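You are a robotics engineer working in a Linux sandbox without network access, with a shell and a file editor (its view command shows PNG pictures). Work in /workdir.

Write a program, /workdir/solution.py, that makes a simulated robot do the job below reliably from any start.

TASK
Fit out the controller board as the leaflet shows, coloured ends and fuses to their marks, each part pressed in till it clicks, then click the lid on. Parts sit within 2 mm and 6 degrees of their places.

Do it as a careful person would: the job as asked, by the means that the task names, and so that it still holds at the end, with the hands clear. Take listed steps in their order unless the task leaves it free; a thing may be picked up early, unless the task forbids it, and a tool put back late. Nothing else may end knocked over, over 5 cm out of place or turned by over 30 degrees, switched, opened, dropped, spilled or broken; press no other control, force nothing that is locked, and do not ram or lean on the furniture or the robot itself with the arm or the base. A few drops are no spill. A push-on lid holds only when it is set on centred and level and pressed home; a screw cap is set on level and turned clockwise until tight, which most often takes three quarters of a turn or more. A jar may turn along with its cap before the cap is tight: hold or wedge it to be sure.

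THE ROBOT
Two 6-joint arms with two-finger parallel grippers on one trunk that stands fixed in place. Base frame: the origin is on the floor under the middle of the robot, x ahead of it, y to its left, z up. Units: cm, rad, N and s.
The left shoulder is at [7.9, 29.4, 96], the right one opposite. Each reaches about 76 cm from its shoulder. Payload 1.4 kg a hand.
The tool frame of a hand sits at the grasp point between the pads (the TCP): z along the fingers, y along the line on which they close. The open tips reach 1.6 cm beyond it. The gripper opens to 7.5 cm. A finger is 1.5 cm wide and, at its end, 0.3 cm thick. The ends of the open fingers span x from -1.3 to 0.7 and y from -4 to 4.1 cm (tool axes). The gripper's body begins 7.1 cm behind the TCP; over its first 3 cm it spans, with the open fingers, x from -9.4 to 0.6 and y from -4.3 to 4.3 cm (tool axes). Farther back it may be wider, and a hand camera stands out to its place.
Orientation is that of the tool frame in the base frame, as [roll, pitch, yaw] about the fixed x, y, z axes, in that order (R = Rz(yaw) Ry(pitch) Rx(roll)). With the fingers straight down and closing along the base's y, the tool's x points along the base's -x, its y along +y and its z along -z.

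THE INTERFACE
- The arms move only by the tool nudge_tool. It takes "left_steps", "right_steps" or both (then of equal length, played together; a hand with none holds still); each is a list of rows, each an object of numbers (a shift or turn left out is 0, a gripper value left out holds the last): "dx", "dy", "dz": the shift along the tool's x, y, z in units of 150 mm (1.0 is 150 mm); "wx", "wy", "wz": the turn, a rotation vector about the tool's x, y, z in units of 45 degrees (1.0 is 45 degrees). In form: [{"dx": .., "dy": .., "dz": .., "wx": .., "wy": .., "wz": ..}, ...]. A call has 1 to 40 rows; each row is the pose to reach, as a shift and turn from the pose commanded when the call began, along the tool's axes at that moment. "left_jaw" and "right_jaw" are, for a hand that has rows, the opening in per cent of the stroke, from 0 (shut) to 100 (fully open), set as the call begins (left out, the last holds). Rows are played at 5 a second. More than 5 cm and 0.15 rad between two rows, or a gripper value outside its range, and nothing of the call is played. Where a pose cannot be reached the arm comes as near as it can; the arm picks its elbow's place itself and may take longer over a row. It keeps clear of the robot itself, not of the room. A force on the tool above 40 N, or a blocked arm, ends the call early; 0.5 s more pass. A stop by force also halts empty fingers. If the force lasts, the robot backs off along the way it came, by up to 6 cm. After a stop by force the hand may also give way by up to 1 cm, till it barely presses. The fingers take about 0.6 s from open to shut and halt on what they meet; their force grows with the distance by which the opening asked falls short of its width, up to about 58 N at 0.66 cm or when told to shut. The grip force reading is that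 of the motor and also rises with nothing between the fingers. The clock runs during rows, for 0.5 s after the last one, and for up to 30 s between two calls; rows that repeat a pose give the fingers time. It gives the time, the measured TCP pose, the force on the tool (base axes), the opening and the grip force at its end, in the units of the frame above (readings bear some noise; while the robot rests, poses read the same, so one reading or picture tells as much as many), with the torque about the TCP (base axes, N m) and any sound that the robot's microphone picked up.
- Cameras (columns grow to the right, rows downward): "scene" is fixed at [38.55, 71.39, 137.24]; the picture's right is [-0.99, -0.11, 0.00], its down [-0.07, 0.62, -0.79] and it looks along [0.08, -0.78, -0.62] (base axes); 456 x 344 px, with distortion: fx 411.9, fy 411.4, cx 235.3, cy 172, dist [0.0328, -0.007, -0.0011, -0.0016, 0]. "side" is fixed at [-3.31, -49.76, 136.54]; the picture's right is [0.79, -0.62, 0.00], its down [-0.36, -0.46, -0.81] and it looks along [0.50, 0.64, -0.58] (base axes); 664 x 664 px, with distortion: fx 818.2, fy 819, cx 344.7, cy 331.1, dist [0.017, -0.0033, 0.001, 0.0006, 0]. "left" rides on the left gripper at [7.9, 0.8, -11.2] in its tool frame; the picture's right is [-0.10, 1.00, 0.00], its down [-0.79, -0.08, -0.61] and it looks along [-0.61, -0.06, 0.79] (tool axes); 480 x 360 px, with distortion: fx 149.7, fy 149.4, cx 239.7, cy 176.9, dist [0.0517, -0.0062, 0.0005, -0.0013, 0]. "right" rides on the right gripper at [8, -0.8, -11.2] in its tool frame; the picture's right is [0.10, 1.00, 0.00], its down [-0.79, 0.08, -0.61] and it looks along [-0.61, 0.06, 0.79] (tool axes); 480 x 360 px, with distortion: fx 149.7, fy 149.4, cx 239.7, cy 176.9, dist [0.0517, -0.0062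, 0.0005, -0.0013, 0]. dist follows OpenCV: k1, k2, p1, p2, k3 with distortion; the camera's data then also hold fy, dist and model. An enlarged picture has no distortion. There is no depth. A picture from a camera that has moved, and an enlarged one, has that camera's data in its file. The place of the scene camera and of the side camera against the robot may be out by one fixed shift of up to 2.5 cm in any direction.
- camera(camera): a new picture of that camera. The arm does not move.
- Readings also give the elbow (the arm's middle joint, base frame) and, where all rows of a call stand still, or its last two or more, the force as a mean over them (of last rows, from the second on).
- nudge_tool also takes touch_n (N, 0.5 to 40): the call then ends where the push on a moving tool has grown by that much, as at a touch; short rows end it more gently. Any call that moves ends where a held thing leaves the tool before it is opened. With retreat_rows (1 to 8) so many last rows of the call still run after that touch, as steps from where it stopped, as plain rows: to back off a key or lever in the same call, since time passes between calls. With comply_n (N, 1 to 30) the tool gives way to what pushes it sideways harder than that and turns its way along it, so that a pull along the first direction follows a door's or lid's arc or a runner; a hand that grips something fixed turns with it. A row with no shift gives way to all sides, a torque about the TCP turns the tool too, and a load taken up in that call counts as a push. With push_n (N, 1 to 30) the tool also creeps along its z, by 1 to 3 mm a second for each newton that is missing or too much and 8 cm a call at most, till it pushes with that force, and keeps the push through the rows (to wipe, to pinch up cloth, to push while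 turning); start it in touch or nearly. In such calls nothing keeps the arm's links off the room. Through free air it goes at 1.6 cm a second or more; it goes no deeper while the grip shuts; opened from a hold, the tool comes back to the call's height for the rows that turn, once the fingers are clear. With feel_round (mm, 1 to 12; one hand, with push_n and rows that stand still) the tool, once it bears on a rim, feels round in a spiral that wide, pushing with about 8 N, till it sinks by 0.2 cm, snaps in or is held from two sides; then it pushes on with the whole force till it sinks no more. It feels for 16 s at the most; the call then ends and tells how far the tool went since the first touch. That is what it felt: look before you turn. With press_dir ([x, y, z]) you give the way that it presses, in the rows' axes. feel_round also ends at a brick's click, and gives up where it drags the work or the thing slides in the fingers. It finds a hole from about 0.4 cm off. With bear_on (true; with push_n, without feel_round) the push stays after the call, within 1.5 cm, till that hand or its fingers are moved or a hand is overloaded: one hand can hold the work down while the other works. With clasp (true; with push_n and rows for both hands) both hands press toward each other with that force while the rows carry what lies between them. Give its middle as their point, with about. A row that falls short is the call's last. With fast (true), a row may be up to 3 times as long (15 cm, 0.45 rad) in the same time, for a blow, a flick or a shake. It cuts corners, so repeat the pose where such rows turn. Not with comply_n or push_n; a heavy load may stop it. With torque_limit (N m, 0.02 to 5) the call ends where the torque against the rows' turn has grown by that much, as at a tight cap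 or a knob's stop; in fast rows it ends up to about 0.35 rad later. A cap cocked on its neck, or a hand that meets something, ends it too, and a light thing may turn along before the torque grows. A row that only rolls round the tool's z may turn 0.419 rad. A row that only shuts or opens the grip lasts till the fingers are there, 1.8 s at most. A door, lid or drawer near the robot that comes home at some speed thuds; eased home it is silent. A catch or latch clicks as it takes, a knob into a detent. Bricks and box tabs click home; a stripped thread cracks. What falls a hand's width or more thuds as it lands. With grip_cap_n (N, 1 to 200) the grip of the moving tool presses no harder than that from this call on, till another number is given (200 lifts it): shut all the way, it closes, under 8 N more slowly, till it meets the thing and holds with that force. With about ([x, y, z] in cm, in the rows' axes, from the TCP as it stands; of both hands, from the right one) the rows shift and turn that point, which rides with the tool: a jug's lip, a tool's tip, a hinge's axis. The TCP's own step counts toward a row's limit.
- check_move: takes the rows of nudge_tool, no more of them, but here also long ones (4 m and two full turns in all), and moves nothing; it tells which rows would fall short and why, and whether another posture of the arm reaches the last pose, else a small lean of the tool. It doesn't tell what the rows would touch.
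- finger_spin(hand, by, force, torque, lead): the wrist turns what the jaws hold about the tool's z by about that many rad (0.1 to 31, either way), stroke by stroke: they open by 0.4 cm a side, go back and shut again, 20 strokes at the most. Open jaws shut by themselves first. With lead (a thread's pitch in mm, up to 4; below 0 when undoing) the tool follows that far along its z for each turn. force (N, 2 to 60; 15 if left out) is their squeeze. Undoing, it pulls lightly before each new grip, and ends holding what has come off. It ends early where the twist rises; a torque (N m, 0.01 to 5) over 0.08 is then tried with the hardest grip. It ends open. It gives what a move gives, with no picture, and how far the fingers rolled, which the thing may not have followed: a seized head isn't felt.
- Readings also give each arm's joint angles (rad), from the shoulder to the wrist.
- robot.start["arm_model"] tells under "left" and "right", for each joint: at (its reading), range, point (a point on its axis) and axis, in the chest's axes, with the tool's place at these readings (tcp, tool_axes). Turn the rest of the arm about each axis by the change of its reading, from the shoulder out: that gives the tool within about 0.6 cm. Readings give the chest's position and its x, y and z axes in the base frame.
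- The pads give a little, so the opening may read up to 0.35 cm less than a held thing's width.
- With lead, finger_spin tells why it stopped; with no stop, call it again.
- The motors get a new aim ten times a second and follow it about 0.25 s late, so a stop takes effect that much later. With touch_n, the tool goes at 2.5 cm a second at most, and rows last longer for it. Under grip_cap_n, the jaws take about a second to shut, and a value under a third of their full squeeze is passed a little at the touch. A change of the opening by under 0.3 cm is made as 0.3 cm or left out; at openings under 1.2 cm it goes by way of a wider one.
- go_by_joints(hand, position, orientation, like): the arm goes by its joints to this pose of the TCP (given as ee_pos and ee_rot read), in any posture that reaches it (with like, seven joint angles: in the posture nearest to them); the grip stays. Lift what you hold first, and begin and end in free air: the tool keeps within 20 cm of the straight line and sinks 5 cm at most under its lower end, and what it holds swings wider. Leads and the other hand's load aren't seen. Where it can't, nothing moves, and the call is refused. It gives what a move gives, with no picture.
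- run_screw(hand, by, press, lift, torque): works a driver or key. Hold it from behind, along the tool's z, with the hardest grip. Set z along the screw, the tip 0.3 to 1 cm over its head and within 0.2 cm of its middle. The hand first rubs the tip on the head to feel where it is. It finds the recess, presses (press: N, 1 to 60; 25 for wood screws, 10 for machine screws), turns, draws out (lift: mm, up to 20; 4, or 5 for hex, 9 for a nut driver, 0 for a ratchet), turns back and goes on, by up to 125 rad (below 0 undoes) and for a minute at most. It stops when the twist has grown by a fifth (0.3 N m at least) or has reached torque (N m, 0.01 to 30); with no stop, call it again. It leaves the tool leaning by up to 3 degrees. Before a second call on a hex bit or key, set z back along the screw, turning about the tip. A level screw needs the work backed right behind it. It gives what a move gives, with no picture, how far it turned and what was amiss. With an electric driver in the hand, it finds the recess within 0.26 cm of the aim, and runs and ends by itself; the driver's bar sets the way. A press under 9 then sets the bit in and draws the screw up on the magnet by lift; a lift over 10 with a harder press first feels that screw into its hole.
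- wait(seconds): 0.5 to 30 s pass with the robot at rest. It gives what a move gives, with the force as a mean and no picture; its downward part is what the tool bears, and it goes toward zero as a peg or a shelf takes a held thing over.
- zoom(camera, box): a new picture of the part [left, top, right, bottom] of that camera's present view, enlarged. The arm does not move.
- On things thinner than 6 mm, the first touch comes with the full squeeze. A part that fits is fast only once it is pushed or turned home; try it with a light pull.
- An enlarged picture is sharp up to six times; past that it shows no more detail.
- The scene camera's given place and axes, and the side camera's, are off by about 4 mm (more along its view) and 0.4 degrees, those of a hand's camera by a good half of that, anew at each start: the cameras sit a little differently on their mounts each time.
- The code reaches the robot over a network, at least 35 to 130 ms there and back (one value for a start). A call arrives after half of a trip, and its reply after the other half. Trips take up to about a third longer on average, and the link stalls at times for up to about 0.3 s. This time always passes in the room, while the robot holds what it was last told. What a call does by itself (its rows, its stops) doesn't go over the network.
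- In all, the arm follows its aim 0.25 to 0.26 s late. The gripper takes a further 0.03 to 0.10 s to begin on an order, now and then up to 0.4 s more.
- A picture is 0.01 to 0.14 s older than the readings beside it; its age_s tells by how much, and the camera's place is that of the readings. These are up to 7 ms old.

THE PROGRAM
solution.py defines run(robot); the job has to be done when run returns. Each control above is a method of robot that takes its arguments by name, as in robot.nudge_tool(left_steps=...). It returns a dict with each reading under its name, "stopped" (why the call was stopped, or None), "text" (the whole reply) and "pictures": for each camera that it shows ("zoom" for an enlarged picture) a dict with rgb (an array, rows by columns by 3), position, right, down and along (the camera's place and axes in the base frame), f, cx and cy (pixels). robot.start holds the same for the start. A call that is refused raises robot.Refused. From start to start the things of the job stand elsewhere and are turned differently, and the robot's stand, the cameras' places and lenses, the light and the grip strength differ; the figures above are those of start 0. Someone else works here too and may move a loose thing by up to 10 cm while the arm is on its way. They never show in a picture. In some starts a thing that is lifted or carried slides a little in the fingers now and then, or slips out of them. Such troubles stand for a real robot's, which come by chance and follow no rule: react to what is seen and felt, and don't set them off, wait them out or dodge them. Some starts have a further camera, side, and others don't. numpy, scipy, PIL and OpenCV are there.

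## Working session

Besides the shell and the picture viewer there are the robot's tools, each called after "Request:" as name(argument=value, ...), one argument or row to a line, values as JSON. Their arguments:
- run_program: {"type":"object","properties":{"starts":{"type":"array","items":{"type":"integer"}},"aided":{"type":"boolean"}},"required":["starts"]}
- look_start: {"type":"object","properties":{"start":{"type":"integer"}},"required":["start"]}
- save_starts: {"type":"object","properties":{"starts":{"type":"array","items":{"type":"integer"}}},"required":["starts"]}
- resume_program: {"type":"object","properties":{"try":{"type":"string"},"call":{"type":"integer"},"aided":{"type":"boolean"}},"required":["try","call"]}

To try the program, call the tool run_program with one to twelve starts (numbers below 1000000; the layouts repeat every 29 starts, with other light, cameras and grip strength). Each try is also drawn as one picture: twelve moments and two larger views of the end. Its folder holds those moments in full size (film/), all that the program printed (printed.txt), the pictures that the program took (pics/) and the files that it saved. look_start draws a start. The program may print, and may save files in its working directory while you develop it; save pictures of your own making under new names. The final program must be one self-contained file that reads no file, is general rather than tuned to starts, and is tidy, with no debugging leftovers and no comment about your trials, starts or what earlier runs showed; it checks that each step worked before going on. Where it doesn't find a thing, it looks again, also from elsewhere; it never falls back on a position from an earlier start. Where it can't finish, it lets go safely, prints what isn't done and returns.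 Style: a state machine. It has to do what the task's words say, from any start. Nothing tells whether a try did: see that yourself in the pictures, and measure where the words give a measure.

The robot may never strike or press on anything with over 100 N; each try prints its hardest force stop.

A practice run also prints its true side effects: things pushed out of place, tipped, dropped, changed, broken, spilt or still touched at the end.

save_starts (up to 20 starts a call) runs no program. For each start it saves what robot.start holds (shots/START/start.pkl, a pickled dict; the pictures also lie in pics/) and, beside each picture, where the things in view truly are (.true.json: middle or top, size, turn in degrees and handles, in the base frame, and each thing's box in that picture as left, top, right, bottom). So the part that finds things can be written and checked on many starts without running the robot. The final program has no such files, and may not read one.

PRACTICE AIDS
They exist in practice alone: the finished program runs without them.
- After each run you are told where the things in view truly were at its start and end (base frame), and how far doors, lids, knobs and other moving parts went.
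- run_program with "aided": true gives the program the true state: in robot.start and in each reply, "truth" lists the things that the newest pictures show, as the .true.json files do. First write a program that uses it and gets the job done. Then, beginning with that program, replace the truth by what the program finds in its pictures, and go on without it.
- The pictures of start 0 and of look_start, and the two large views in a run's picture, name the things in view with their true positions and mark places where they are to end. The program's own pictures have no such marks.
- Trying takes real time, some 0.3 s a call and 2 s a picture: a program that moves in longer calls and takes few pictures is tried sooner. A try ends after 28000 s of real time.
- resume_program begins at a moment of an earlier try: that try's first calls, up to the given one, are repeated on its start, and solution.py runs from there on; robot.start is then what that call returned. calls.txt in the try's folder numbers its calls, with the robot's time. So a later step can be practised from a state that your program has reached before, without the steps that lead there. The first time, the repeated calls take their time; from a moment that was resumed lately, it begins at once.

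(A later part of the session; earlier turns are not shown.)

View /workdir/v/m_side.png

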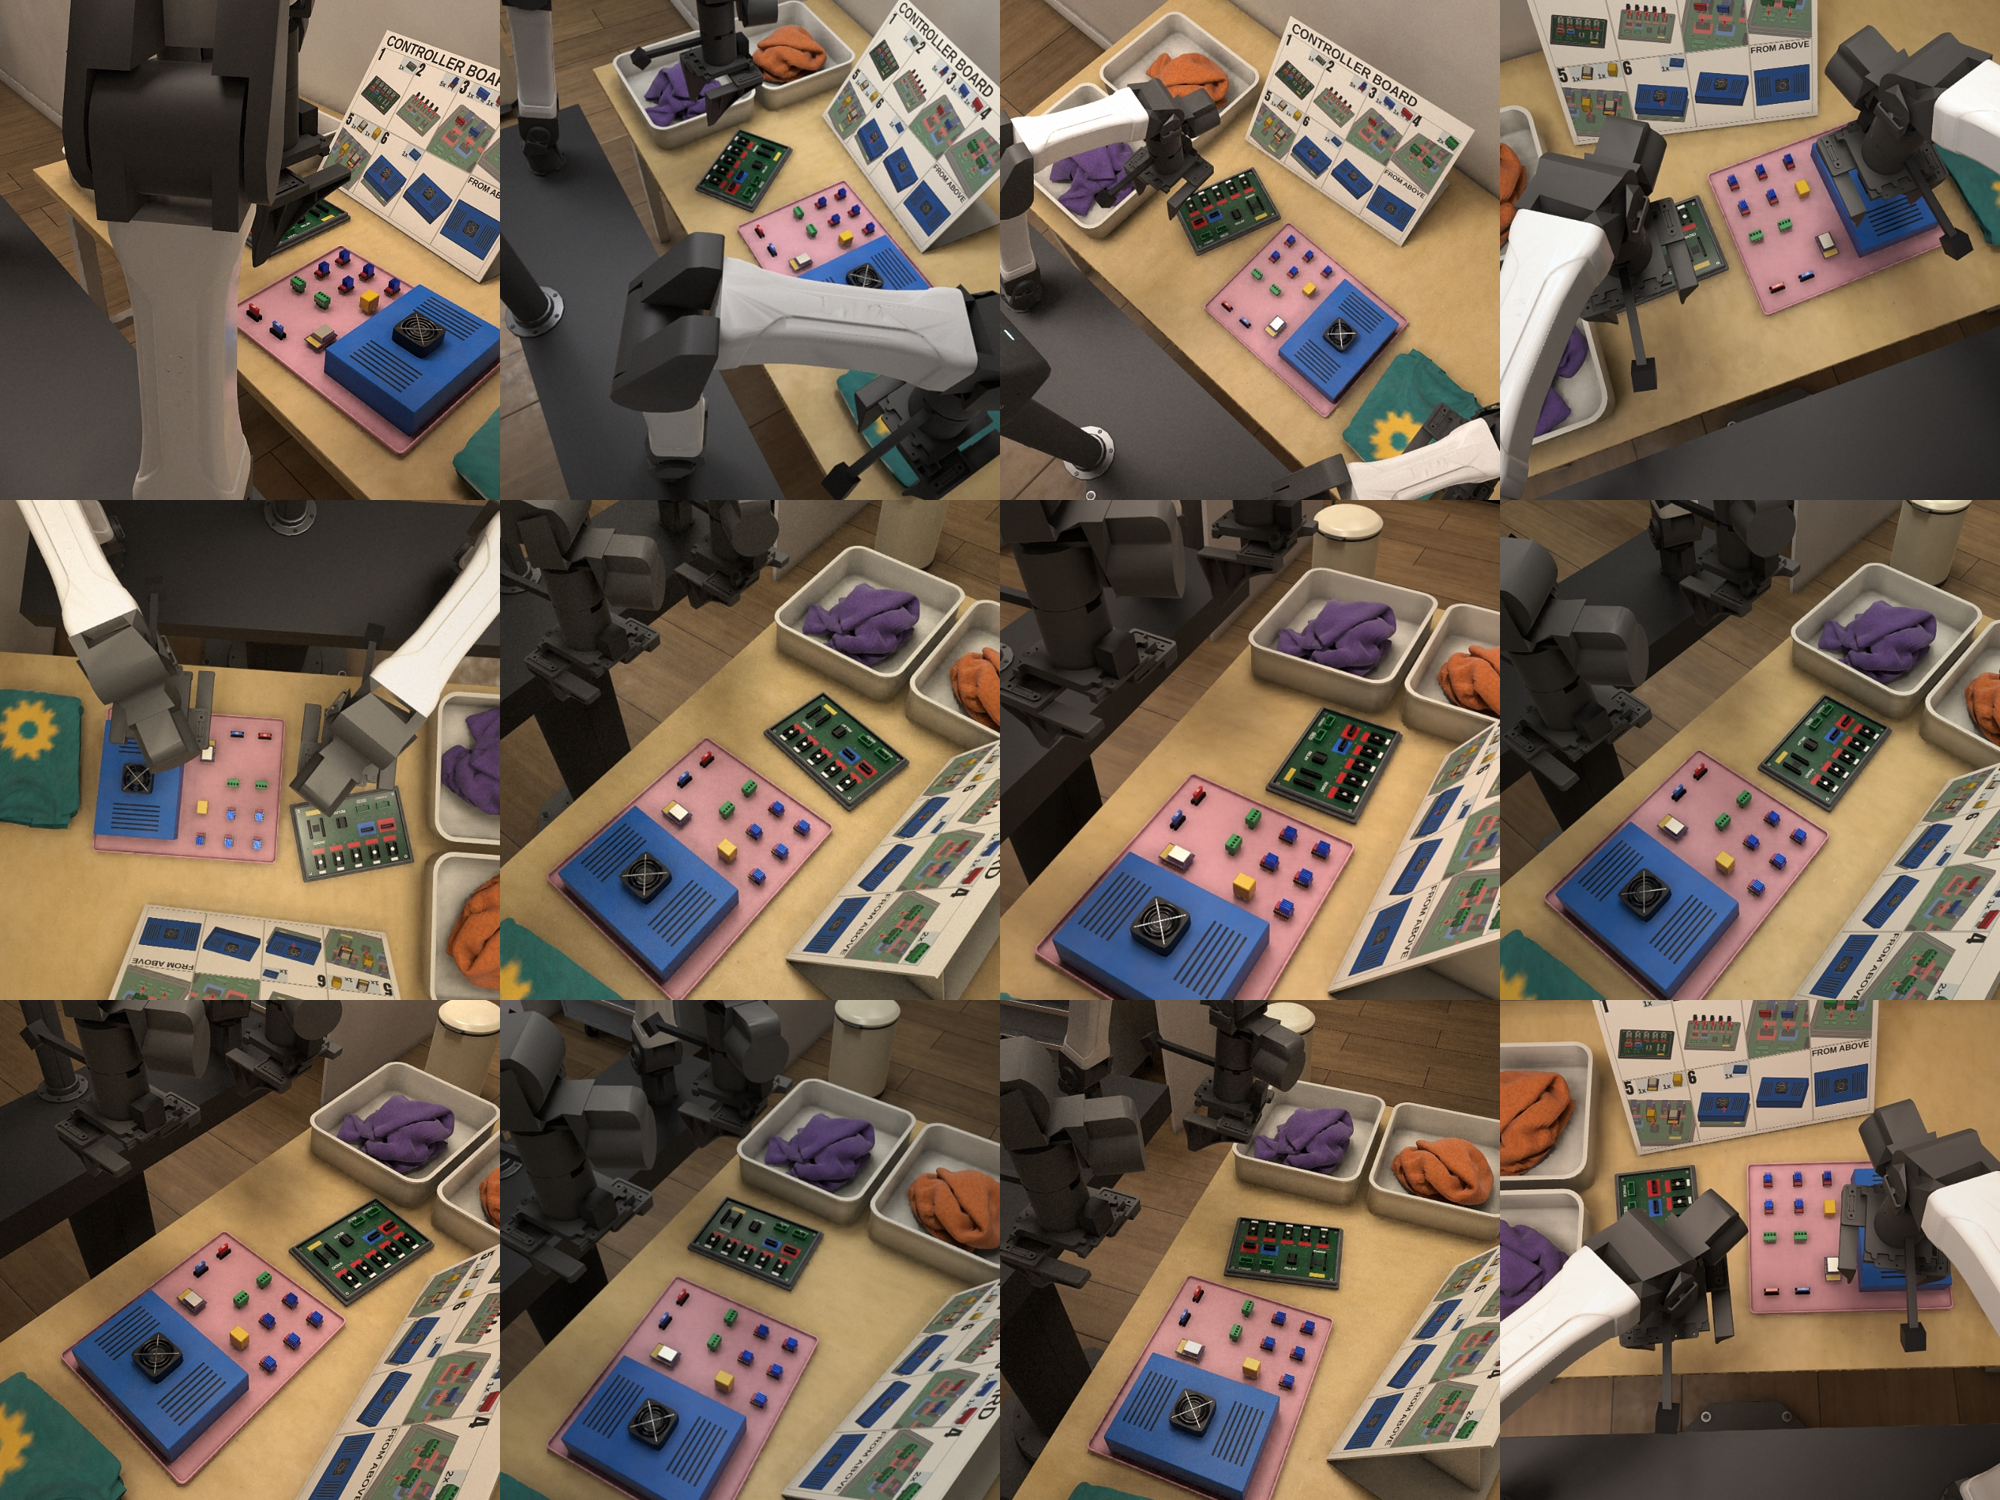

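View /workdir/v/m_scene.png

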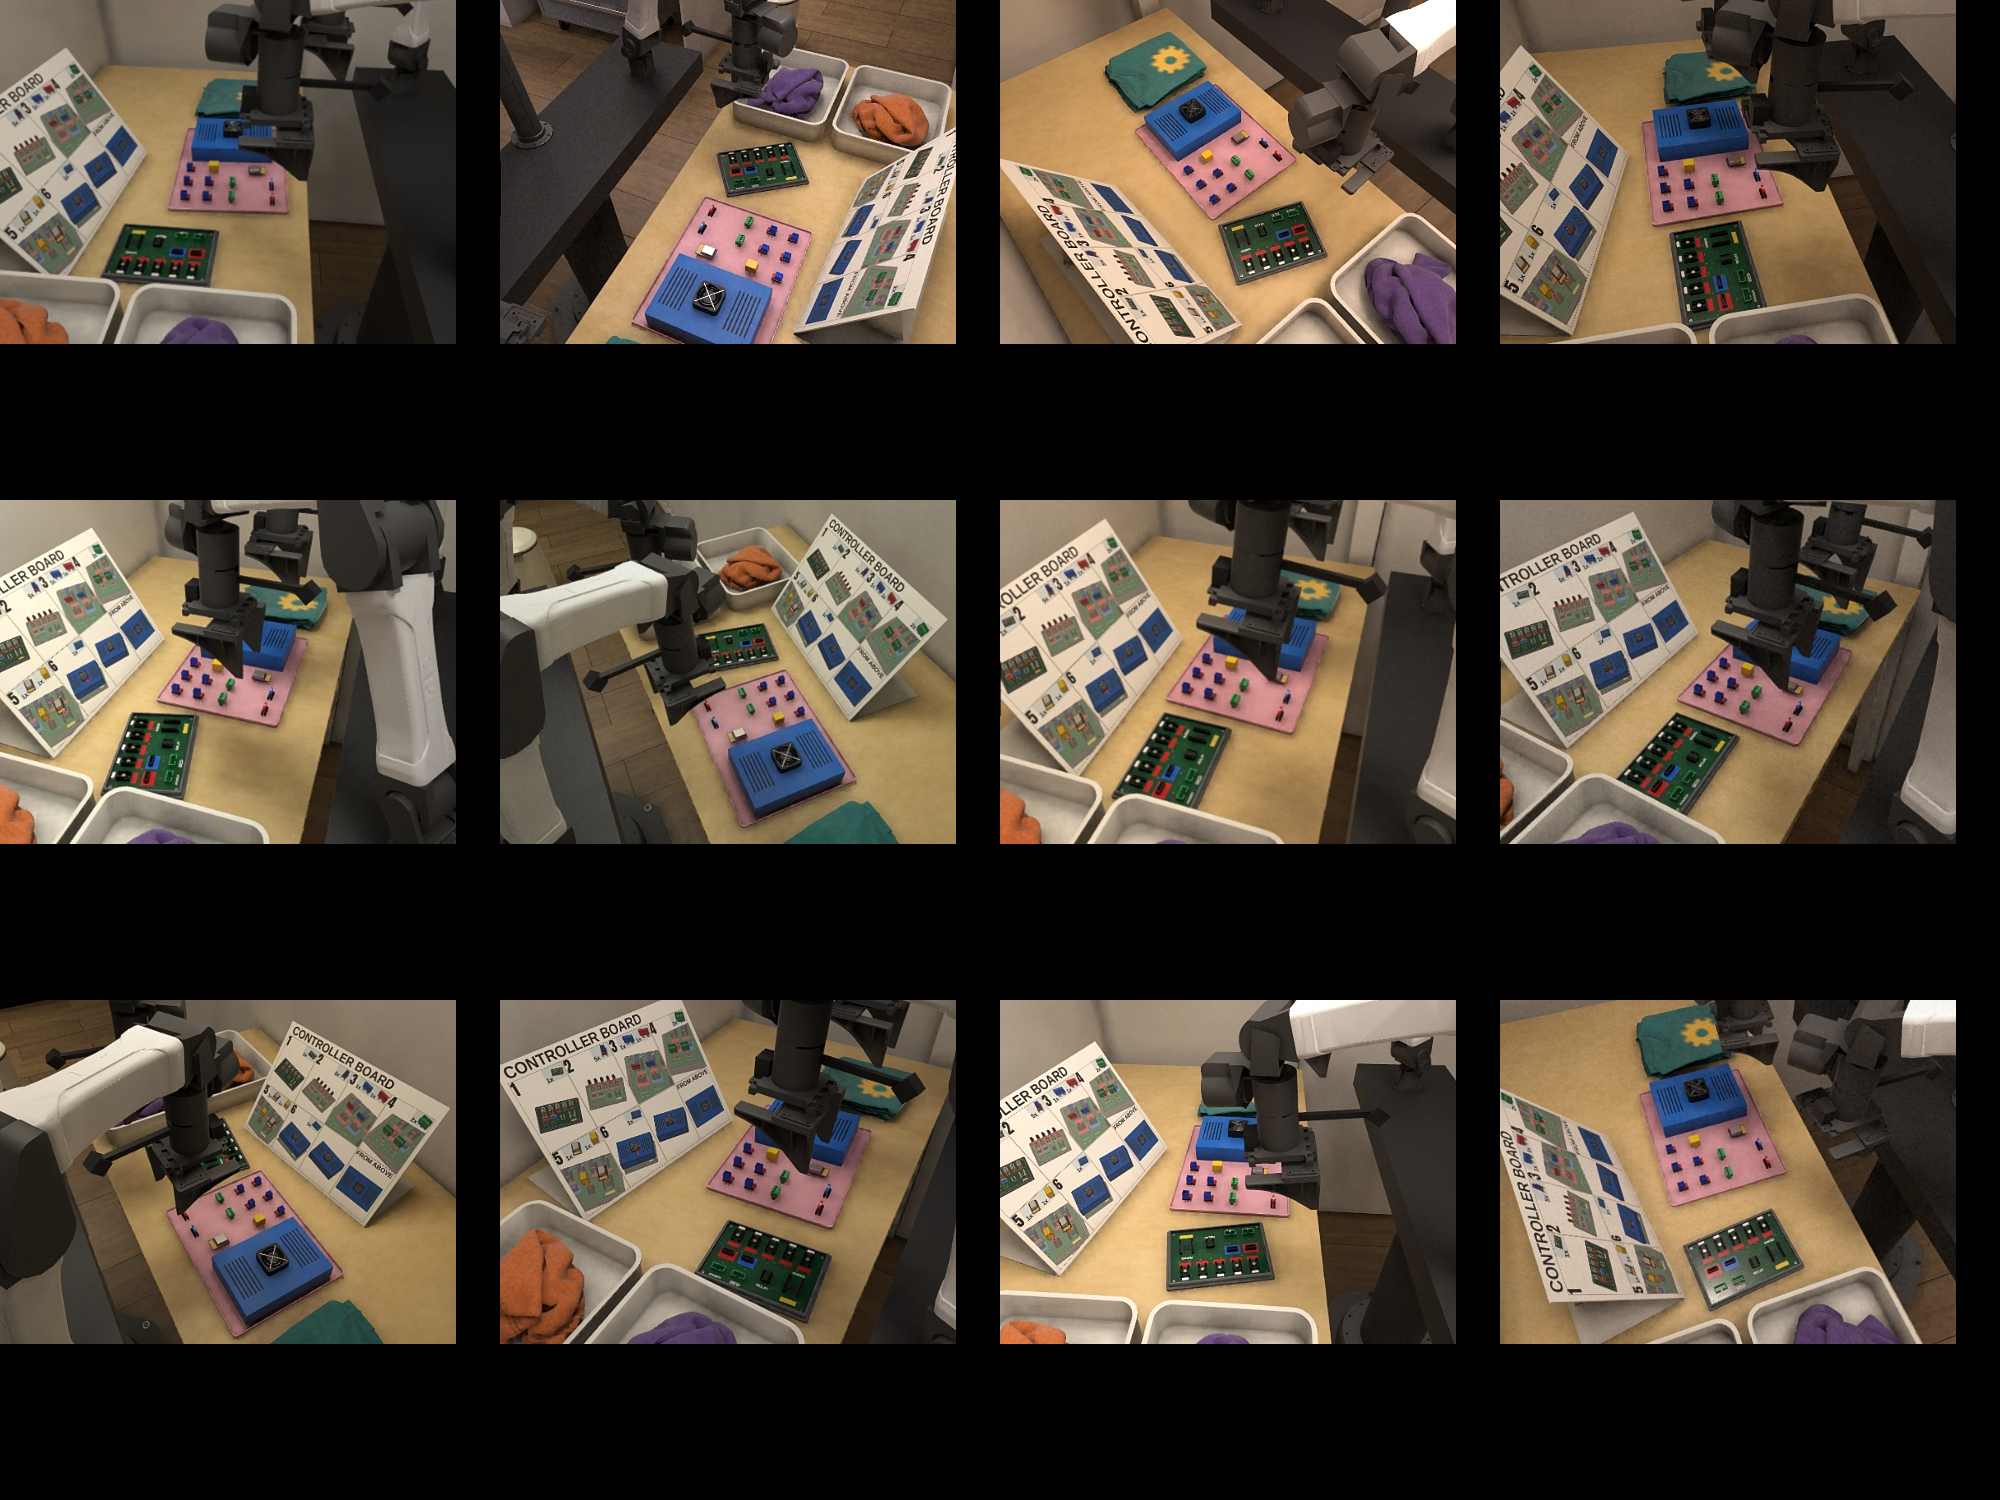

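```bash
cd /workdir; cat > v/ls.py <<'E'
import json,pickle,glob,numpy as np
for i in range(29):
    T={}
    for c in ('scene','side','left','right'):
        try: J=json.load(open(f'shots/{i}/pics/000_{c}.true.json'))
        except Exception as e: print('no',c); continue
        for t in J['things']:
            T[(t['name'],tuple(t.get('centre',t.get('top',[0]))))]=t
    d=pickle.load(open(f'shots/{i}/start.pkl','rb'))
    print('==',i,'scene',d['pictures']['scene']['position'],d['pictures']['scene']['f'],'side',d['pictures'].get('side',{}).get('position'),d['pictures'].get('side',{}).get('f'),d['pictures']['left']['f'],d['left_ee_pos'],d['right_ee_pos'],d['chest position'])
    for k,t in sorted(T.items()):
        if i<4 or k[0] in('controller board','antistatic tray','fan lid'): print('   ',k[0],k[1],t.get('size'),t.get('yaw'),t.get('foot_top_z'))
    print('    ',sorted(set(k[0] for k in T)), len(T))
E
python3 v/ls.py
```

```text
== 0 scene [ 38.55  71.39 137.24] 411.9 side [ -3.31 -49.76 136.54] 818.2 149.7 [33.83, 20.4, 98.65] [25.78, -9.03, 100.86] [0.01, -0.01, 96.0]
    antistatic tray (47.9, -7.8, 74.6) [32.5, 26.0, 1.1] -86.0 [74.0, 75.1]
    blue blade fuse (38.0, -0.7, 75.4) [1.9, 0.5, 1.9] -86.0 [74.5, 76.4]
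    controller board (57.7, 21.3, 75.0) [19.8, 13.8, 1.9] 0.0 [74.0, 75.9]
    fan lid (48.5, -16.1, 77.5) [19.7, 13.7, 6.3] 4.0 [74.4, 80.7]
    laundry basket (45.8, 47.0, 77.5) [28.0, 24.5, 7.0] -90.0 [74.0, 81.0]
    motor driver (51.8, 5.2, 75.6) [1.5, 2.0, 2.4] -86.0 [74.4, 76.8]
    motor driver (52.1, 0.2, 75.6) [1.5, 2.0, 2.4] -86.0 [74.4, 76.8]
    motor driver (56.6, 5.5, 75.6) [1.5, 2.0, 2.4] -86.0 [74.4, 76.8]
    motor driver (56.9, 0.5, 75.6) [1.5, 2.0, 2.4] -86.0 [74.4, 76.8]
    motor driver (57.2, -4.5, 75.6) [1.5, 2.0, 2.4] -86.0 [74.4, 76.8]
    plug-in relay (51.8, -4.8, 75.8) [1.8, 2.3, 2.8] -86.0 [74.4, 77.2]
    purple t-shirt (45.8, 45.9, 77.9) None None None
    radio module (41.7, -5.5, 75.3) [2.6, 4.0, 1.8] -86.0 [74.4, 76.2]
    red blade fuse (37.6, 4.3, 75.4) [1.9, 0.5, 1.9] -86.0 [74.5, 76.4]
    terminal block (46.5, 4.8, 75.4) [2.1, 1.4, 2.1] -86.0 [74.4, 76.5]
    terminal block (46.8, -0.1, 75.4) [2.1, 1.4, 2.1] -86.0 [74.4, 76.5]
     ['antistatic tray', 'blue blade fuse', 'controller board', 'fan lid', 'laundry basket', 'motor driver', 'plug-in relay', 'purple t-shirt', 'radio module', 'red blade fuse', 'terminal block'] 16
== 1 scene [ 67.28 -51.2  161.44] 468.0 side [  8.14 -49.93 161.24] 702.7 149.7 [34.24, 19.74, 95.89] [26.99, -44.64, 98.52] [-0.01, -0.0, 95.98]
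    blue blade fuse (37.3, -1.5, 75.4) [1.9, 0.5, 1.9] -90.0 [74.5, 76.4]
    controller board (42.8, 20.1, 75.0) [19.8, 13.8, 1.9] 35.0 [74.0, 75.9]
    fan lid (46.8, -17.5, 77.5) [19.7, 13.7, 6.3] 0.0 [74.4, 80.7]
    folded teal t-shirt (44.1, -38.5, 77.1) [21.5, 24.4, 2.1] -89.0 [76.1, 78.1]
    folded teal t-shirt (45.0, -39.2, 75.0) [21.5, 24.4, 2.1] -91.0 [73.8, 76.2]
    motor driver (51.5, -1.5, 75.6) [1.5, 2.0, 2.4] -90.0 [74.4, 76.8]
    motor driver (51.5, 3.5, 75.6) [1.5, 2.0, 2.4] -90.0 [74.4, 76.8]
    motor driver (56.3, -6.5, 75.6) [1.5, 2.0, 2.4] -90.0 [74.4, 76.8]
    motor driver (56.3, -1.5, 75.6) [1.5, 2.0, 2.4] -90.0 [74.4, 76.8]
    motor driver (56.3, 3.5, 75.6) [1.5, 2.0, 2.4] -90.0 [74.4, 76.8]
    plug-in relay (50.8, -6.5, 75.8) [1.8, 2.3, 2.8] -90.0 [74.4, 77.2]
    purple t-shirt (40.8, 45.9, 77.9) None None None
    radio module (40.7, -6.5, 75.3) [2.6, 4.0, 1.8] -90.0 [74.4, 76.2]
    red blade fuse (37.3, 3.5, 75.4) [1.9, 0.5, 1.9] -90.0 [74.5, 76.4]
    terminal block (46.2, -1.5, 75.4) [2.1, 1.4, 2.1] -90.0 [74.4, 76.5]
    terminal block (46.2, 3.5, 75.4) [2.1, 1.4, 2.1] -90.0 [74.4, 76.5]
     ['blue blade fuse', 'controller board', 'fan lid', 'folded teal t-shirt', 'motor driver', 'plug-in relay', 'purple t-shirt', 'radio module', 'red blade fuse', 'terminal block'] 16
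== 2 scene [ 74.65  40.54 155.94] 399.7 side [  4.95 -30.14 209.39] 914.1 149.7 [33.63, 20.99, 95.88] [26.68, -44.69, 99.64] [-0.0, 0.01, 96.0]
    blue blade fuse (32.3, -1.5, 75.4) [1.9, 0.5, 1.9] -90.0 [74.5, 76.4]
    controller board (47.8, 18.6, 75.0) [19.8, 13.8, 1.9] -21.0 [74.0, 75.9]
    fan lid (41.8, -17.5, 77.5) [19.7, 13.7, 6.3] 0.0 [74.4, 80.7]
    folded teal t-shirt (39.1, -38.5, 77.1) [21.5, 24.4, 2.1] -89.0 [76.1, 78.1]
    folded teal t-shirt (40.0, -39.2, 75.0) [21.5, 24.4, 2.1] -91.0 [73.8, 76.2]
    motor driver (46.5, -1.5, 75.6) [1.5, 2.0, 2.4] -90.0 [74.4, 76.8]
    motor driver (46.5, 3.5, 75.6) [1.5, 2.0, 2.4] -90.0 [74.4, 76.8]
    motor driver (51.3, -6.5, 75.6) [1.5, 2.0, 2.4] -90.0 [74.4, 76.8]
    motor driver (51.3, -1.5, 75.6) [1.5, 2.0, 2.4] -90.0 [74.4, 76.8]
    motor driver (51.3, 3.5, 75.6) [1.5, 2.0, 2.4] -90.0 [74.4, 76.8]
    plug-in relay (45.8, -6.5, 75.8) [1.8, 2.3, 2.8] -90.0 [74.4, 77.2]
    purple t-shirt (35.8, 45.9, 77.9) None None None
    radio module (35.7, -6.5, 75.3) [2.6, 4.0, 1.8] -90.0 [74.4, 76.2]
    red blade fuse (32.3, 3.5, 75.4) [1.9, 0.5, 1.9] -90.0 [74.5, 76.4]
    terminal block (41.2, -1.5, 75.4) [2.1, 1.4, 2.1] -90.0 [74.4, 76.5]
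    terminal block (41.2, 3.5, 75.4) [2.1, 1.4, 2.1] -90.0 [74.4, 76.5]
     ['blue blade fuse', 'controller board', 'fan lid', 'folded teal t-shirt', 'motor driver', 'plug-in relay', 'purple t-shirt', 'radio module', 'red blade fuse', 'terminal block'] 16
== 3 scene [ 49.21  54.97 142.26] 451.9 side [ 13.27   5.17 167.1 ] 788.8 149.7 [31.25, 12.11, 98.83] [34.13, -19.91, 95.79] [0.0, -0.0, 96.0]
    antistatic tray (43.8, -17.8, 74.6) [32.5, 26.0, 1.1] -88.0 [74.0, 75.1]
    blue blade fuse (34.0, -10.5, 75.4) [1.9, 0.5, 1.9] -88.0 [74.5, 76.4]
    controller board (45.7, 10.8, 75.0) [19.8, 13.8, 1.9] -87.0 [74.0, 75.9]
    fan lid (44.2, -26.0, 77.5) [19.7, 13.7, 6.3] 2.0 [74.4, 80.7]
    laundry basket (35.8, 37.0, 77.5) [28.0, 24.5, 7.0] -90.0 [74.0, 81.0]
    motor driver (48.0, -4.9, 75.6) [1.5, 2.0, 2.4] -88.0 [74.4, 76.8]
    motor driver (48.2, -9.9, 75.6) [1.5, 2.0, 2.4] -88.0 [74.4, 76.8]
    motor driver (52.8, -4.7, 75.6) [1.5, 2.0, 2.4] -88.0 [74.4, 76.8]
    motor driver (53.0, -9.7, 75.6) [1.5, 2.0, 2.4] -88.0 [74.4, 76.8]
    motor driver (53.2, -14.7, 75.6) [1.5, 2.0, 2.4] -88.0 [74.4, 76.8]
    plug-in relay (47.7, -14.9, 75.8) [1.8, 2.3, 2.8] -88.0 [74.4, 77.2]
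    purple t-shirt (35.8, 35.9, 77.9) None None None
    radio module (37.6, -15.3, 75.3) [2.6, 4.0, 1.8] -88.0 [74.4, 76.2]
    red blade fuse (33.8, -5.5, 75.4) [1.9, 0.5, 1.9] -88.0 [74.5, 76.4]
    terminal block (42.7, -5.1, 75.4) [2.1, 1.4, 2.1] -88.0 [74.4, 76.5]
    terminal block (42.9, -10.1, 75.4) [2.1, 1.4, 2.1] -88.0 [74.4, 76.5]
     ['antistatic tray', 'blue blade fuse', 'controller board', 'fan lid', 'laundry basket', 'motor driver', 'plug-in relay', 'purple t-shirt', 'radio module', 'red blade fuse', 'terminal block'] 16
== 4 scene [ 16.24  63.9  136.76] 447.3 side [ 46.43  -1.41 173.13] 719.9 149.7 [32.24, 9.31, 95.88] [29.87, -14.9, 98.15] [-0.01, 0.01, 96.02]
    antistatic tray (41.8, -14.2, 74.6) [32.5, 26.0, 1.1] -90.0 [74.0, 75.1]
    controller board (48.5, 15.0, 75.0) [19.8, 13.8, 1.9] -76.0 [74.0, 75.9]
    fan lid (41.8, -22.5, 77.5) [19.7, 13.7, 6.3] 0.0 [74.4, 80.7]
     ['antistatic tray', 'blue blade fuse', 'controller board', 'fan lid', 'folded teal t-shirt', 'motor driver', 'plug-in relay', 'purple t-shirt', 'radio module', 'red blade fuse', 'terminal block'] 16
== 5 scene [ 24.37 -55.67 154.35] 400.7 side [ 81.58 -43.45 154.28] 801.4 149.7 [32.34, 9.14, 95.9] [30.28, -14.05, 95.91] [0.01, 0.01, 95.99]
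    antistatic tray (50.2, -17.4, 74.6) [32.5, 26.0, 1.1] -93.0 [74.0, 75.1]
    controller board (56.0, 10.5, 75.0) [19.8, 13.8, 1.9] 168.0 [74.0, 75.9]
    fan lid (49.7, -25.7, 77.5) [19.7, 13.7, 6.3] -3.0 [74.4, 80.7]
     ['antistatic tray', 'blue blade fuse', 'controller board', 'fan lid', 'laundry basket', 'motor driver', 'plug-in relay', 'purple t-shirt', 'radio module', 'red blade fuse', 'terminal block'] 16
== 6 scene [ 19.56  61.59 139.53] 468.0 side [ 66.55 -50.39 145.7 ] 875.4 149.7 [29.82, 15.14, 100.92] [28.96, -16.62, 102.44] [0.0, -0.01, 95.98]
    antistatic tray (40.3, -13.2, 74.6) [32.5, 26.0, 1.1] -92.0 [74.0, 75.1]
    controller board (45.6, 15.8, 75.0) [19.8, 13.8, 1.9] -90.0 [74.0, 75.9]
    fan lid (40.0, -21.4, 77.5) [19.7, 13.7, 6.3] -2.0 [74.4, 80.7]
     ['antistatic tray', 'blue blade fuse', 'controller board', 'fan lid', 'laundry basket', 'motor driver', 'plug-in relay', 'purple t-shirt', 'radio module', 'red blade fuse', 'terminal block'] 16
== 7 scene [ 10.63  62.14 137.9 ] 468.0 side [ 74.11 -30.78 152.38] 773.0 149.7 [29.18, 16.23, 98.84] [30.66, -12.94, 95.85] [-0.0, -0.01, 95.99]
    antistatic tray (43.7, -8.3, 74.6) [32.5, 26.0, 1.1] -88.0 [74.0, 75.1]
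    controller board (46.4, 20.9, 75.0) [19.8, 13.8, 1.9] -87.0 [74.0, 75.9]
    fan lid (43.9, -16.6, 77.5) [19.7, 13.7, 6.3] 2.0 [74.4, 80.7]
     ['antistatic tray', 'blue blade fuse', 'controller board', 'fan lid', 'folded teal t-shirt', 'motor driver', 'plug-in relay', 'radio module', 'red blade fuse', 'terminal block'] 16
== 8 scene [ 21.02 -51.49 151.5 ] 394.1 side [ 81.68 -40.12 148.65] 768.8 149.7 [30.98, 12.36, 98.84] [31.2, -12.28, 100.4] [0.01, 0.0, 96.01]
    antistatic tray (46.0, -13.2, 74.6) [32.5, 26.0, 1.1] -90.0 [74.0, 75.1]
    controller board (51.7, 15.9, 75.0) [19.8, 13.8, 1.9] -99.0 [74.0, 75.9]
    fan lid (46.1, -21.5, 77.5) [19.7, 13.7, 6.3] 0.0 [74.4, 80.7]
     ['antistatic tray', 'blue blade fuse', 'controller board', 'fan lid', 'laundry basket', 'motor driver', 'plug-in relay', 'purple t-shirt', 'radio module', 'red blade fuse', 'terminal block'] 16
== 9 scene [ 15.92  60.16 139.95] 461.7 side [ 71.81 -39.1  154.92] 790.7 149.7 [30.61, 13.96, 100.18] [30.05, -14.62, 101.82] [0.01, 0.01, 96.01]
    antistatic tray (43.0, -11.6, 74.6) [32.5, 26.0, 1.1] -85.0 [74.0, 75.1]
    controller board (35.7, 17.0, 75.0) [19.8, 13.8, 1.9] -175.0 [74.0, 75.9]
    fan lid (43.7, -19.9, 77.5) [19.7, 13.7, 6.3] 5.0 [74.4, 80.7]
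     ['antistatic tray', 'blue blade fuse', 'controller board', 'fan lid', 'laundry basket', 'motor driver', 'plug-in relay', 'purple t-shirt', 'radio module', 'red blade fuse', 'terminal block'] 16
== 10 scene [ 42.25  67.24 138.61] 401.7 side [ 69.04 -46.31 153.09] 767.5 149.7 [34.39, 19.5, 95.92] [30.74, -13.11, 100.18] [-0.01, -0.0, 95.99]
    antistatic tray (48.7, -9.0, 74.6) [32.5, 26.0, 1.1] -91.0 [74.0, 75.1]
    controller board (50.0, 18.3, 75.0) [19.8, 13.8, 1.9] 11.0 [74.0, 75.9]
    fan lid (48.6, -17.3, 77.5) [19.7, 13.7, 6.3] -1.0 [74.4, 80.7]
     ['antistatic tray', 'blue blade fuse', 'controller board', 'fan lid', 'laundry basket', 'motor driver', 'plug-in relay', 'purple t-shirt', 'radio module', 'red blade fuse', 'terminal block'] 16
== 11 scene [ 59.18  38.47 154.84] 423.4 side [ 17.19  -4.49 168.69] 779.0 149.7 [27.05, 4.98, 95.89] [34.03, -20.0, 95.92] [-0.02, 0.01, 96.01]
    antistatic tray (46.8, -19.2, 74.6) [32.5, 26.0, 1.1] -90.0 [74.0, 75.1]
    controller board (49.4, 11.9, 75.0) [19.8, 13.8, 1.9] -174.0 [74.0, 75.9]
    fan lid (46.8, -27.5, 77.5) [19.7, 13.7, 6.3] 0.0 [74.4, 80.7]
     ['antistatic tray', 'blue blade fuse', 'controller board', 'fan lid', 'folded teal t-shirt', 'motor driver', 'plug-in relay', 'radio module', 'red blade fuse', 'terminal block'] 16
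== 12 scene [ 75.93  38.01 144.37] 433.8 side [  8.19  -1.68 164.06] 743.6 149.7 [30.17, 14.34, 98.4] [34.82, -18.68, 95.81] [0.03, -0.01, 96.01]
    antistatic tray (41.1, -12.6, 74.6) [32.5, 26.0, 1.1] -89.0 [74.0, 75.1]
    controller board (41.9, 15.5, 75.0) [19.8, 13.8, 1.9] -92.0 [74.0, 75.9]
    fan lid (41.3, -20.9, 77.5) [19.7, 13.7, 6.3] 1.0 [74.4, 80.7]
     ['antistatic tray', 'blue blade fuse', 'controller board', 'fan lid', 'folded teal t-shirt', 'motor driver', 'plug-in relay', 'radio module', 'red blade fuse', 'terminal block'] 16
== 13 scene [ 46.74  55.32 151.97] 463.3 side [  7.56 -22.54 172.99] 833.4 149.7 [30.09, 14.39, 101.78] [27.24, -43.92, 98.19] [-0.01, 0.0, 96.0]
    antistatic tray (41.7, -8.1, 74.6) [32.5, 26.0, 1.1] -87.0 [74.0, 75.1]
    controller board (44.2, 21.2, 75.0) [19.8, 13.8, 1.9] -91.0 [74.0, 75.9]
    fan lid (42.1, -16.4, 77.5) [19.7, 13.7, 6.3] 3.0 [74.4, 80.7]
     ['antistatic tray', 'blue blade fuse', 'controller board', 'fan lid', 'folded teal t-shirt', 'motor driver', 'plug-in relay', 'radio module', 'red blade fuse', 'terminal block'] 16
== 14 scene [ 28.1   70.27 131.47] 432.6 side [ 71.93 -55.39 131.57] 779.3 149.7 [31.01, 12.45, 95.82] [30.79, -12.85, 100.82] [-0.01, 0.01, 96.0]
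    antistatic tray (44.0, -9.0, 74.6) [32.5, 26.0, 1.1] -89.0 [74.0, 75.1]
    controller board (44.5, 20.2, 75.0) [19.8, 13.8, 1.9] -88.0 [74.0, 75.9]
    fan lid (44.1, -17.3, 77.5) [19.7, 13.7, 6.3] 1.0 [74.4, 80.7]
     ['antistatic tray', 'blue blade fuse', 'controller board', 'fan lid', 'folded teal t-shirt', 'motor driver', 'plug-in relay', 'radio module', 'red blade fuse', 'terminal block'] 16
== 15 scene [ 27.22  60.61 136.27] 406.5 side [ 35.48 -21.29 179.16] 816.2 149.7 [30.8, 12.91, 95.82] [32.36, -52.75, 95.79] [-0.01, 0.01, 96.0]
    controller board (48.8, 15.5, 75.0) [19.8, 13.8, 1.9] -90.0 [74.0, 75.9]
    fan lid (49.0, -21.0, 77.5) [19.7, 13.7, 6.3] 0.0 [74.4, 80.7]
     ['blue blade fuse', 'controller board', 'fan lid', 'folded teal t-shirt', 'motor driver', 'plug-in relay', 'purple t-shirt', 'radio module', 'red blade fuse', 'terminal block'] 16
== 16 scene [ 36.24  59.03 141.91] 416.0 side [ 74.53 -53.7  142.04] 847.7 149.7 [30.8, 13.51, 95.86] [30.6, -13.43, 95.92] [-0.01, 0.01, 96.02]
    antistatic tray (48.7, -11.4, 74.6) [32.5, 26.0, 1.1] -88.0 [74.0, 75.1]
    controller board (50.2, 16.0, 75.0) [19.8, 13.8, 1.9] -171.0 [74.0, 75.9]
    fan lid (48.9, -19.7, 77.5) [19.7, 13.7, 6.3] 2.0 [74.4, 80.7]
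     ['antistatic tray', 'blue blade fuse', 'controller board', 'fan lid', 'laundry basket', 'motor driver', 'plug-in relay', 'purple t-shirt', 'radio module', 'red blade fuse', 'terminal block'] 16
== 17 scene [ 70.75 -55.02 138.36] 419.5 side [ 24.53  16.58 169.09] 801.5 149.7 [34.93, 18.49, 95.91] [32.15, -9.14, 95.94] [-0.01, 0.01, 95.99]
    antistatic tray (46.8, -9.2, 74.6) [32.5, 26.0, 1.1] -90.0 [74.0, 75.1]
    controller board (49.4, 21.0, 75.0) [19.8, 13.8, 1.9] -171.0 [74.0, 75.9]
    fan lid (46.8, -17.5, 77.5) [19.7, 13.7, 6.3] 0.0 [74.4, 80.7]
     ['antistatic tray', 'blue blade fuse', 'controller board', 'fan lid', 'laundry basket', 'motor driver', 'plug-in relay', 'purple t-shirt', 'radio module', 'red blade fuse', 'terminal block'] 16
== 18 scene [ 25.64 -52.52 149.34] 388.6 side [ 65.92  52.06 149.11] 755.6 149.7 [33.82, 20.56, 95.78] [26.8, -5.65, 95.83] [-0.01, -0.01, 96.02]
    antistatic tray (42.0, -8.0, 74.6) [32.5, 26.0, 1.1] -92.0 [74.0, 75.1]
    controller board (49.0, 20.9, 75.0) [19.8, 13.8, 1.9] -92.0 [74.0, 75.9]
    fan lid (41.8, -16.3, 77.5) [19.7, 13.7, 6.3] -2.0 [74.4, 80.7]
     ['antistatic tray', 'blue blade fuse', 'controller board', 'fan lid', 'laundry basket', 'motor driver', 'plug-in relay', 'purple t-shirt', 'radio module', 'red blade fuse', 'terminal block'] 16
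== 19 scene [ 68.39 -46.33 150.27] 448.4 side [ 16.49  17.89 167.92] 780.6 149.7 [34.01, 20.39, 95.87] [32.44, -7.95, 95.94] [0.0, -0.0, 95.99]
    antistatic tray (46.8, -9.2, 74.6) [32.5, 26.0, 1.1] -90.0 [74.0, 75.1]
    controller board (50.5, 19.9, 75.0) [19.8, 13.8, 1.9] -26.0 [74.0, 75.9]
    fan lid (46.8, -17.5, 77.5) [19.7, 13.7, 6.3] 0.0 [74.4, 80.7]
     ['antistatic tray', 'blue blade fuse', 'controller board', 'fan lid', 'laundry basket', 'motor driver', 'plug-in relay', 'purple t-shirt', 'radio module', 'red blade fuse', 'terminal block'] 16
== 20 scene [ 13.64  58.75 138.23] 468.0 side [ 84.84  47.87 142.21] 827.5 149.7 [30.05, 15.0, 100.34] [30.13, -14.33, 99.33] [0.01, 0.01, 95.99]
    antistatic tray (47.0, -9.8, 74.6) [32.5, 26.0, 1.1] -91.0 [74.0, 75.1]
    controller board (55.5, 17.1, 75.0) [19.8, 13.8, 1.9] -175.0 [74.0, 75.9]
    fan lid (46.8, -18.1, 77.5) [19.7, 13.7, 6.3] -1.0 [74.4, 80.7]
     ['antistatic tray', 'blue blade fuse', 'controller board', 'fan lid', 'laundry basket', 'motor driver', 'plug-in relay', 'purple t-shirt', 'radio module', 'red blade fuse', 'terminal block'] 16
== 21 scene [ 50.15  58.79 150.25] 458.5 side [ 24.07   9.69 172.18] 696.2 149.7 [29.63, 15.46, 101.89] [32.07, -9.26, 95.96] [-0.01, 0.01, 96.02]
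    antistatic tray (42.9, -7.8, 74.6) [32.5, 26.0, 1.1] -88.0 [74.0, 75.1]
    controller board (49.0, 23.0, 75.0) [19.8, 13.8, 1.9] 177.0 [74.0, 75.9]
    fan lid (43.1, -16.1, 77.5) [19.7, 13.7, 6.3] 2.0 [74.4, 80.7]
     ['antistatic tray', 'blue blade fuse', 'controller board', 'fan lid', 'folded teal t-shirt', 'motor driver', 'plug-in relay', 'radio module', 'red blade fuse', 'terminal block'] 16
== 22 scene [ 83.72  27.95 155.26] 398.5 side [ 18.06 -24.9  170.7 ] 866.0 149.7 [35.12, 18.14, 95.91] [25.91, -46.01, 95.89] [-0.01, 0.0, 96.0]
    controller board (50.9, 15.5, 75.0) [19.8, 13.8, 1.9] 178.0 [74.0, 75.9]
    fan lid (48.2, -19.9, 77.5) [19.7, 13.7, 6.3] 3.0 [74.4, 80.7]
     ['blue blade fuse', 'controller board', 'fan lid', 'folded teal t-shirt', 'motor driver', 'plug-in relay', 'purple t-shirt', 'radio module', 'red blade fuse', 'terminal block'] 16
== 23 scene [ 43.19  62.8  144.52] 409.8 side [ 21.03  -5.26 176.8 ] 828.5 149.7 [30.58, 13.43, 95.92] [27.18, -44.11, 95.82] [-0.01, -0.01, 96.0]
    antistatic tray (46.3, -8.1, 74.6) [32.5, 26.0, 1.1] -88.0 [74.0, 75.1]
    controller board (44.8, 20.8, 75.0) [19.8, 13.8, 1.9] 97.0 [74.0, 75.9]
    fan lid (46.6, -16.4, 77.5) [19.7, 13.7, 6.3] 2.0 [74.4, 80.7]
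     ['antistatic tray', 'blue blade fuse', 'controller board', 'fan lid', 'folded teal t-shirt', 'motor driver', 'plug-in relay', 'radio module', 'red blade fuse', 'terminal block'] 16
== 24 scene [  7.3   59.91 134.32] 468.0 side [ 76.11  33.94 159.39] 783.4 149.7 [28.55, 17.72, 100.47] [27.12, -44.16, 95.68] [0.02, 0.0, 96.0]
    controller board (49.0, 20.5, 75.0) [19.8, 13.8, 1.9] -89.0 [74.0, 75.9]
    fan lid (46.4, -16.1, 77.5) [19.7, 13.7, 6.3] 2.0 [74.4, 80.7]
     ['blue blade fuse', 'controller board', 'fan lid', 'folded teal t-shirt', 'motor driver', 'plug-in relay', 'purple t-shirt', 'radio module', 'red blade fuse', 'terminal block'] 16
== 25 scene [ 72.16 -63.05 143.71] 440.0 side [  0.37 -58.04 143.74] 914.1 149.7 [26.45, 7.49, 100.63] [30.39, -13.95, 95.91] [0.0, -0.02, 96.0]
    antistatic tray (48.2, -19.1, 74.6) [32.5, 26.0, 1.1] -90.0 [74.0, 75.1]
    controller board (52.9, 11.6, 75.0) [19.8, 13.8, 1.9] 16.0 [74.0, 75.9]
    fan lid (48.2, -27.4, 77.5) [19.7, 13.7, 6.3] 0.0 [74.4, 80.7]
     ['antistatic tray', 'blue blade fuse', 'controller board', 'fan lid', 'laundry basket', 'motor driver', 'plug-in relay', 'purple t-shirt', 'radio module', 'red blade fuse', 'terminal block'] 16
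== 26 scene [ 58.76 -52.94 152.22] 404.6 side [  3.4   -5.47 166.56] 914.1 149.7 [31.96, 9.72, 95.9] [31.95, -23.28, 101.26] [0.02, 0.01, 95.99]
    antistatic tray (41.4, -17.9, 74.6) [32.5, 26.0, 1.1] -93.0 [74.0, 75.1]
    controller board (41.6, 11.0, 75.0) [19.8, 13.8, 1.9] -161.0 [74.0, 75.9]
    fan lid (40.9, -26.2, 77.5) [19.7, 13.7, 6.3] -3.0 [74.4, 80.7]
     ['antistatic tray', 'blue blade fuse', 'controller board', 'fan lid', 'laundry basket', 'motor driver', 'plug-in relay', 'purple t-shirt', 'radio module', 'red blade fuse', 'terminal block'] 16
== 27 scene [ 60.83 -57.61 159.41] 451.4 side [ 21.23  10.98 173.32] 767.6 149.7 [31.88, 9.91, 95.84] [25.65, -46.39, 101.15] [-0.0, -0.01, 96.0]
    antistatic tray (44.0, -13.1, 74.6) [32.5, 26.0, 1.1] -91.0 [74.0, 75.1]
    controller board (48.0, 16.0, 75.0) [19.8, 13.8, 1.9] -91.0 [74.0, 75.9]
    fan lid (43.8, -21.4, 77.5) [19.7, 13.7, 6.3] -1.0 [74.4, 80.7]
     ['antistatic tray', 'blue blade fuse', 'controller board', 'fan lid', 'folded teal t-shirt', 'motor driver', 'plug-in relay', 'radio module', 'red blade fuse', 'terminal block'] 16
== 28 scene [ 25.65  64.99 144.67] 401.1 side [  8.6   18.12 203.67] 914.1 149.7 [27.88, 18.34, 101.18] [31.28, -12.05, 95.87] [-0.01, -0.0, 95.98]
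    antistatic tray (49.2, -6.9, 74.6) [32.5, 26.0, 1.1] -80.0 [74.0, 75.1]
    controller board (47.0, 23.0, 75.0) [19.8, 13.8, 1.9] 3.0 [74.0, 75.9]
    fan lid (50.5, -15.1, 77.5) [19.7, 13.7, 6.3] 10.0 [74.4, 80.7]
     ['antistatic tray', 'blue blade fuse', 'controller board', 'fan lid', 'folded teal t-shirt', 'motor driver', 'plug-in relay', 'radio module', 'red blade fuse', 'terminal block'] 16
```

```bash
cd /workdir; cat > solution.py <<'E'
import numpy as np
def run(robot):
    s=robot.start
    for t in s.get('truth',[]): print(t)
    k=664/500
    boxes=[[325,10,640,325],[340,40,450,150],[400,70,510,180],[460,100,570,210],[520,130,630,240],[320,110,430,220],[370,140,480,250],[440,180,600,340],[230,210,380,360],[325,295,460,430],[280,360,400,480],[370,360,550,540]]
    for b in boxes:
        r=robot.zoom(camera='side',box=b)
        p=r['pictures']['zoom']
        print(r['text'],{a:(b if a!='rgb' else b.shape) for a,b in p.items()})
    r=robot.zoom(camera='left',box=[200,140,280,220]);print(r['text'],r['pictures']['zoom']['rgb'].shape)
    r=robot.zoom(camera='left',box=[160,100,320,220]);print(r['text'],r['pictures']['zoom']['rgb'].shape)
    r=robot.camera(camera='left');print(r['text'],r.keys())
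    r=robot.nudge_tool(left_steps=[{'dz':0.05}],left_jaw=20);print(r['text'],r.keys(),r['pictures'].keys())
    r=robot.wait(seconds=0.5);print(r['text'],r.keys(),r['pictures'].keys())
    r=robot.check_move(left_steps=[{'dx':-4}]);print(r['text'],r.keys())
    print([a for a in dir(robot) if not a.startswith('_')])
E
```

```text
(no output)
```

Request:
run_program(
  starts=[2],
  aided=true,
)

```text
start 2: the program ran to its end; ended at 4 s after 18 calls; force stops 0; side effects: none; picture: runs/003_start2/film.png
truly, at the start (base frame, cm): controller board middle [47.8, 18.6, 75.0], turned -21.0 degrees; motor driver middle [51.3, 3.5, 75.6], turned -90.0 degrees; motor driver middle [51.3, -1.5, 75.6], turned -90.0 degrees; motor driver middle [51.3, -6.5, 75.6], turned -90.0 degrees; motor driver middle [46.5, 3.5, 75.6], turned -90.0 degrees; motor driver middle [46.5, -1.5, 75.6], turned -90.0 degrees; red blade fuse middle [32.3, 3.5, 75.4], turned -90.0 degrees; blue blade fuse middle [32.3, -1.5, 75.4], turned -90.0 degrees; terminal block middle [41.2, 3.5, 75.4], turned -90.0 degrees; terminal block middle [41.2, -1.5, 75.4], turned -90.0 degrees; plug-in relay middle [45.8, -6.5, 75.8], turned -90.0 degrees; radio module middle [35.7, -6.5, 75.3], turned -90.0 degrees; fan lid middle [41.8, -17.5, 77.5], turned 0.0 degrees; folded teal t-shirt middle [39.1, -38.5, 77.1], turned -89.0 degrees; folded teal t-shirt middle [40.0, -39.2, 75.0], turned -91.0 degrees; purple t-shirt middle [35.8, 45.9, 77.9], its own corners (two of the hem, then the upper outer ends) [[39.0, 50.0, 74.5], [36.5, 45.1, 74.5], [24.6, 44.8, 74.5], [31.9, 48.4, 74.5]], the middle of its top edge [33.4, 46.7, 81.3], 16% lying open
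truly, at the end (base frame, cm): controller board middle [47.8, 18.6, 75.0], turned -21.0 degrees; motor driver middle [51.3, 3.5, 75.6], turned -90.0 degrees; motor driver middle [51.3, -1.5, 75.6], turned -90.0 degrees; motor driver middle [51.3, -6.5, 75.6], turned -90.0 degrees; motor driver middle [46.5, 3.5, 75.6], turned -90.0 degrees; motor driver middle [46.5, -1.5, 75.6], turned -90.0 degrees; red blade fuse middle [32.3, 3.5, 75.4], turned -90.0 degrees; blue blade fuse middle [32.3, -1.5, 75.4], turned -90.0 degrees; terminal block middle [41.2, 3.5, 75.4], turned -90.0 degrees; terminal block middle [41.2, -1.5, 75.4], turned -90.0 degrees; plug-in relay middle [45.8, -6.5, 75.8], turned -90.0 degrees; radio module middle [35.7, -6.5, 75.3], turned -90.0 degrees; fan lid middle [41.8, -17.5, 77.5], turned 0.0 degrees; folded teal t-shirt middle [39.1, -38.5, 77.1], turned -89.0 degrees; folded teal t-shirt middle [40.0, -39.2, 75.0], turned -91.0 degrees; purple t-shirt middle [35.8, 45.9, 77.9], its own corners (two of the hem, then the upper outer ends) [[39.0, 50.0, 74.5], [36.5, 45.1, 74.5], [24.6, 44.8, 74.5], [31.9, 48.4, 74.5]], the middle of its top edge [33.4, 46.7, 81.3], 16% lying open
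gripper_force: 0.1
left_joint angles: [0.279, 0.229, 0.0, 1.677, 1.23, 1.574, 0.267]
left_elbow: [13.69, 27.81, 121.69]
right_ee_pos: [26.67, -44.69, 99.64]
right_ee_rot: [-3.138, -0.011, 3.133]
right_wrist_force: [-0.4, -0.1, -0.9]
right_torque: [-0.03, -0.01, -0.03]
right_grip_width: 7.51
right_gripper_force: 0.0
right_joint angles: [-0.527, 0.079, 0.0, 1.681, 1.389, 1.58, -0.517]
right_elbow: [9.5, -31.99, 122.29]
left joints allow a turn about the tool's z of: [2.443, -1.745]
chest position: [-0.0, 0.01, 96.0]
chest axes: [[1.0, 0.0, 0.0], [0.0, 1.0, 0.0], [0.0, 0.0, 1.0]] dict_keys(['stopped', 'text', 'time', 'left_ee_pos', 'left_ee_rot', 'left_wrist_force', 'left_torque', 'left_grip_width', 'left_gripper_force', 'left_joint angles', 'left_elbow', 'right_ee_pos', 'right_ee_rot', 'right_wrist_force', 'right_torque', 'right_grip_width', 'right_gripper_force', 'right_joint angles', 'right_elbow', "left joints allow a turn about the tool's z of", 'chest position', 'chest axes', 'truth', 'pictures']) dict_keys([])
time: 4.2
left_ee_pos: [33.52, 20.97, 95.26]
left_ee_rot: [3.14, 0.005, 3.131]
left_wrist_force: [0.5, -0.2, 1.4]
left_mean force: [0.37, 0.24, 1.47]
left_torque: [0.01, 0.06, -0.02]
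left_grip_width: 1.49
left_gripper_force: 0.1
left_joint angles: [0.279, 0.229, 0.0, 1.679, 1.23, 1.574, 0.267]
left_elbow: [13.69, 27.81, 121.69]
right_ee_pos: [26.67, -44.69, 99.64]
right_ee_rot: [-3.138, -0.011, 3.133]
right_wrist_force: [0.5, -0.5, -0.1]
right_mean force: [0.19, -0.35, 0.08]
right_torque: [-0.02, -0.02, -0.02]
right_grip_width: 7.51
right_gripper_force: 0.0
right_joint angles: [-0.527, 0.079, 0.0, 1.681, 1.389, 1.58, -0.517]
right_elbow: [9.5, -31.99, 122.29]
chest position: [-0.0, 0.01, 96.0]
chest axes: [[1.0, 0.0, 0.0], [0.0, 1.0, 0.0], [0.0, 0.0, 1.0]] dict_keys(['stopped', 'text', 'time', 'left_ee_pos', 'left_ee_rot', 'left_wrist_force', 'left_mean force', 'left_torque', 'left_grip_width', 'left_gripper_force', 'left_joint angles', 'left_elbow', 'right_ee_pos', 'right_ee_rot', 'right_wrist_force', 'right_mean force', 'right_torque', 'right_grip_width', 'right_gripper_force', 'right_joint angles', 'right_elbow', 'chest position', 'chest axes', 'truth', 'pictures']) dict_keys([])
left hand would fall short: row 1 (row 1: joint 4 at its end (1 is at the shoulder); short by 46.8 cm and 0.0 rad; no clear posture reaches the last pose from here) dict_keys(['stopped', 'text', 'left hand would fall short', 'truth', 'pictures'])
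['Refused', 'start']
```

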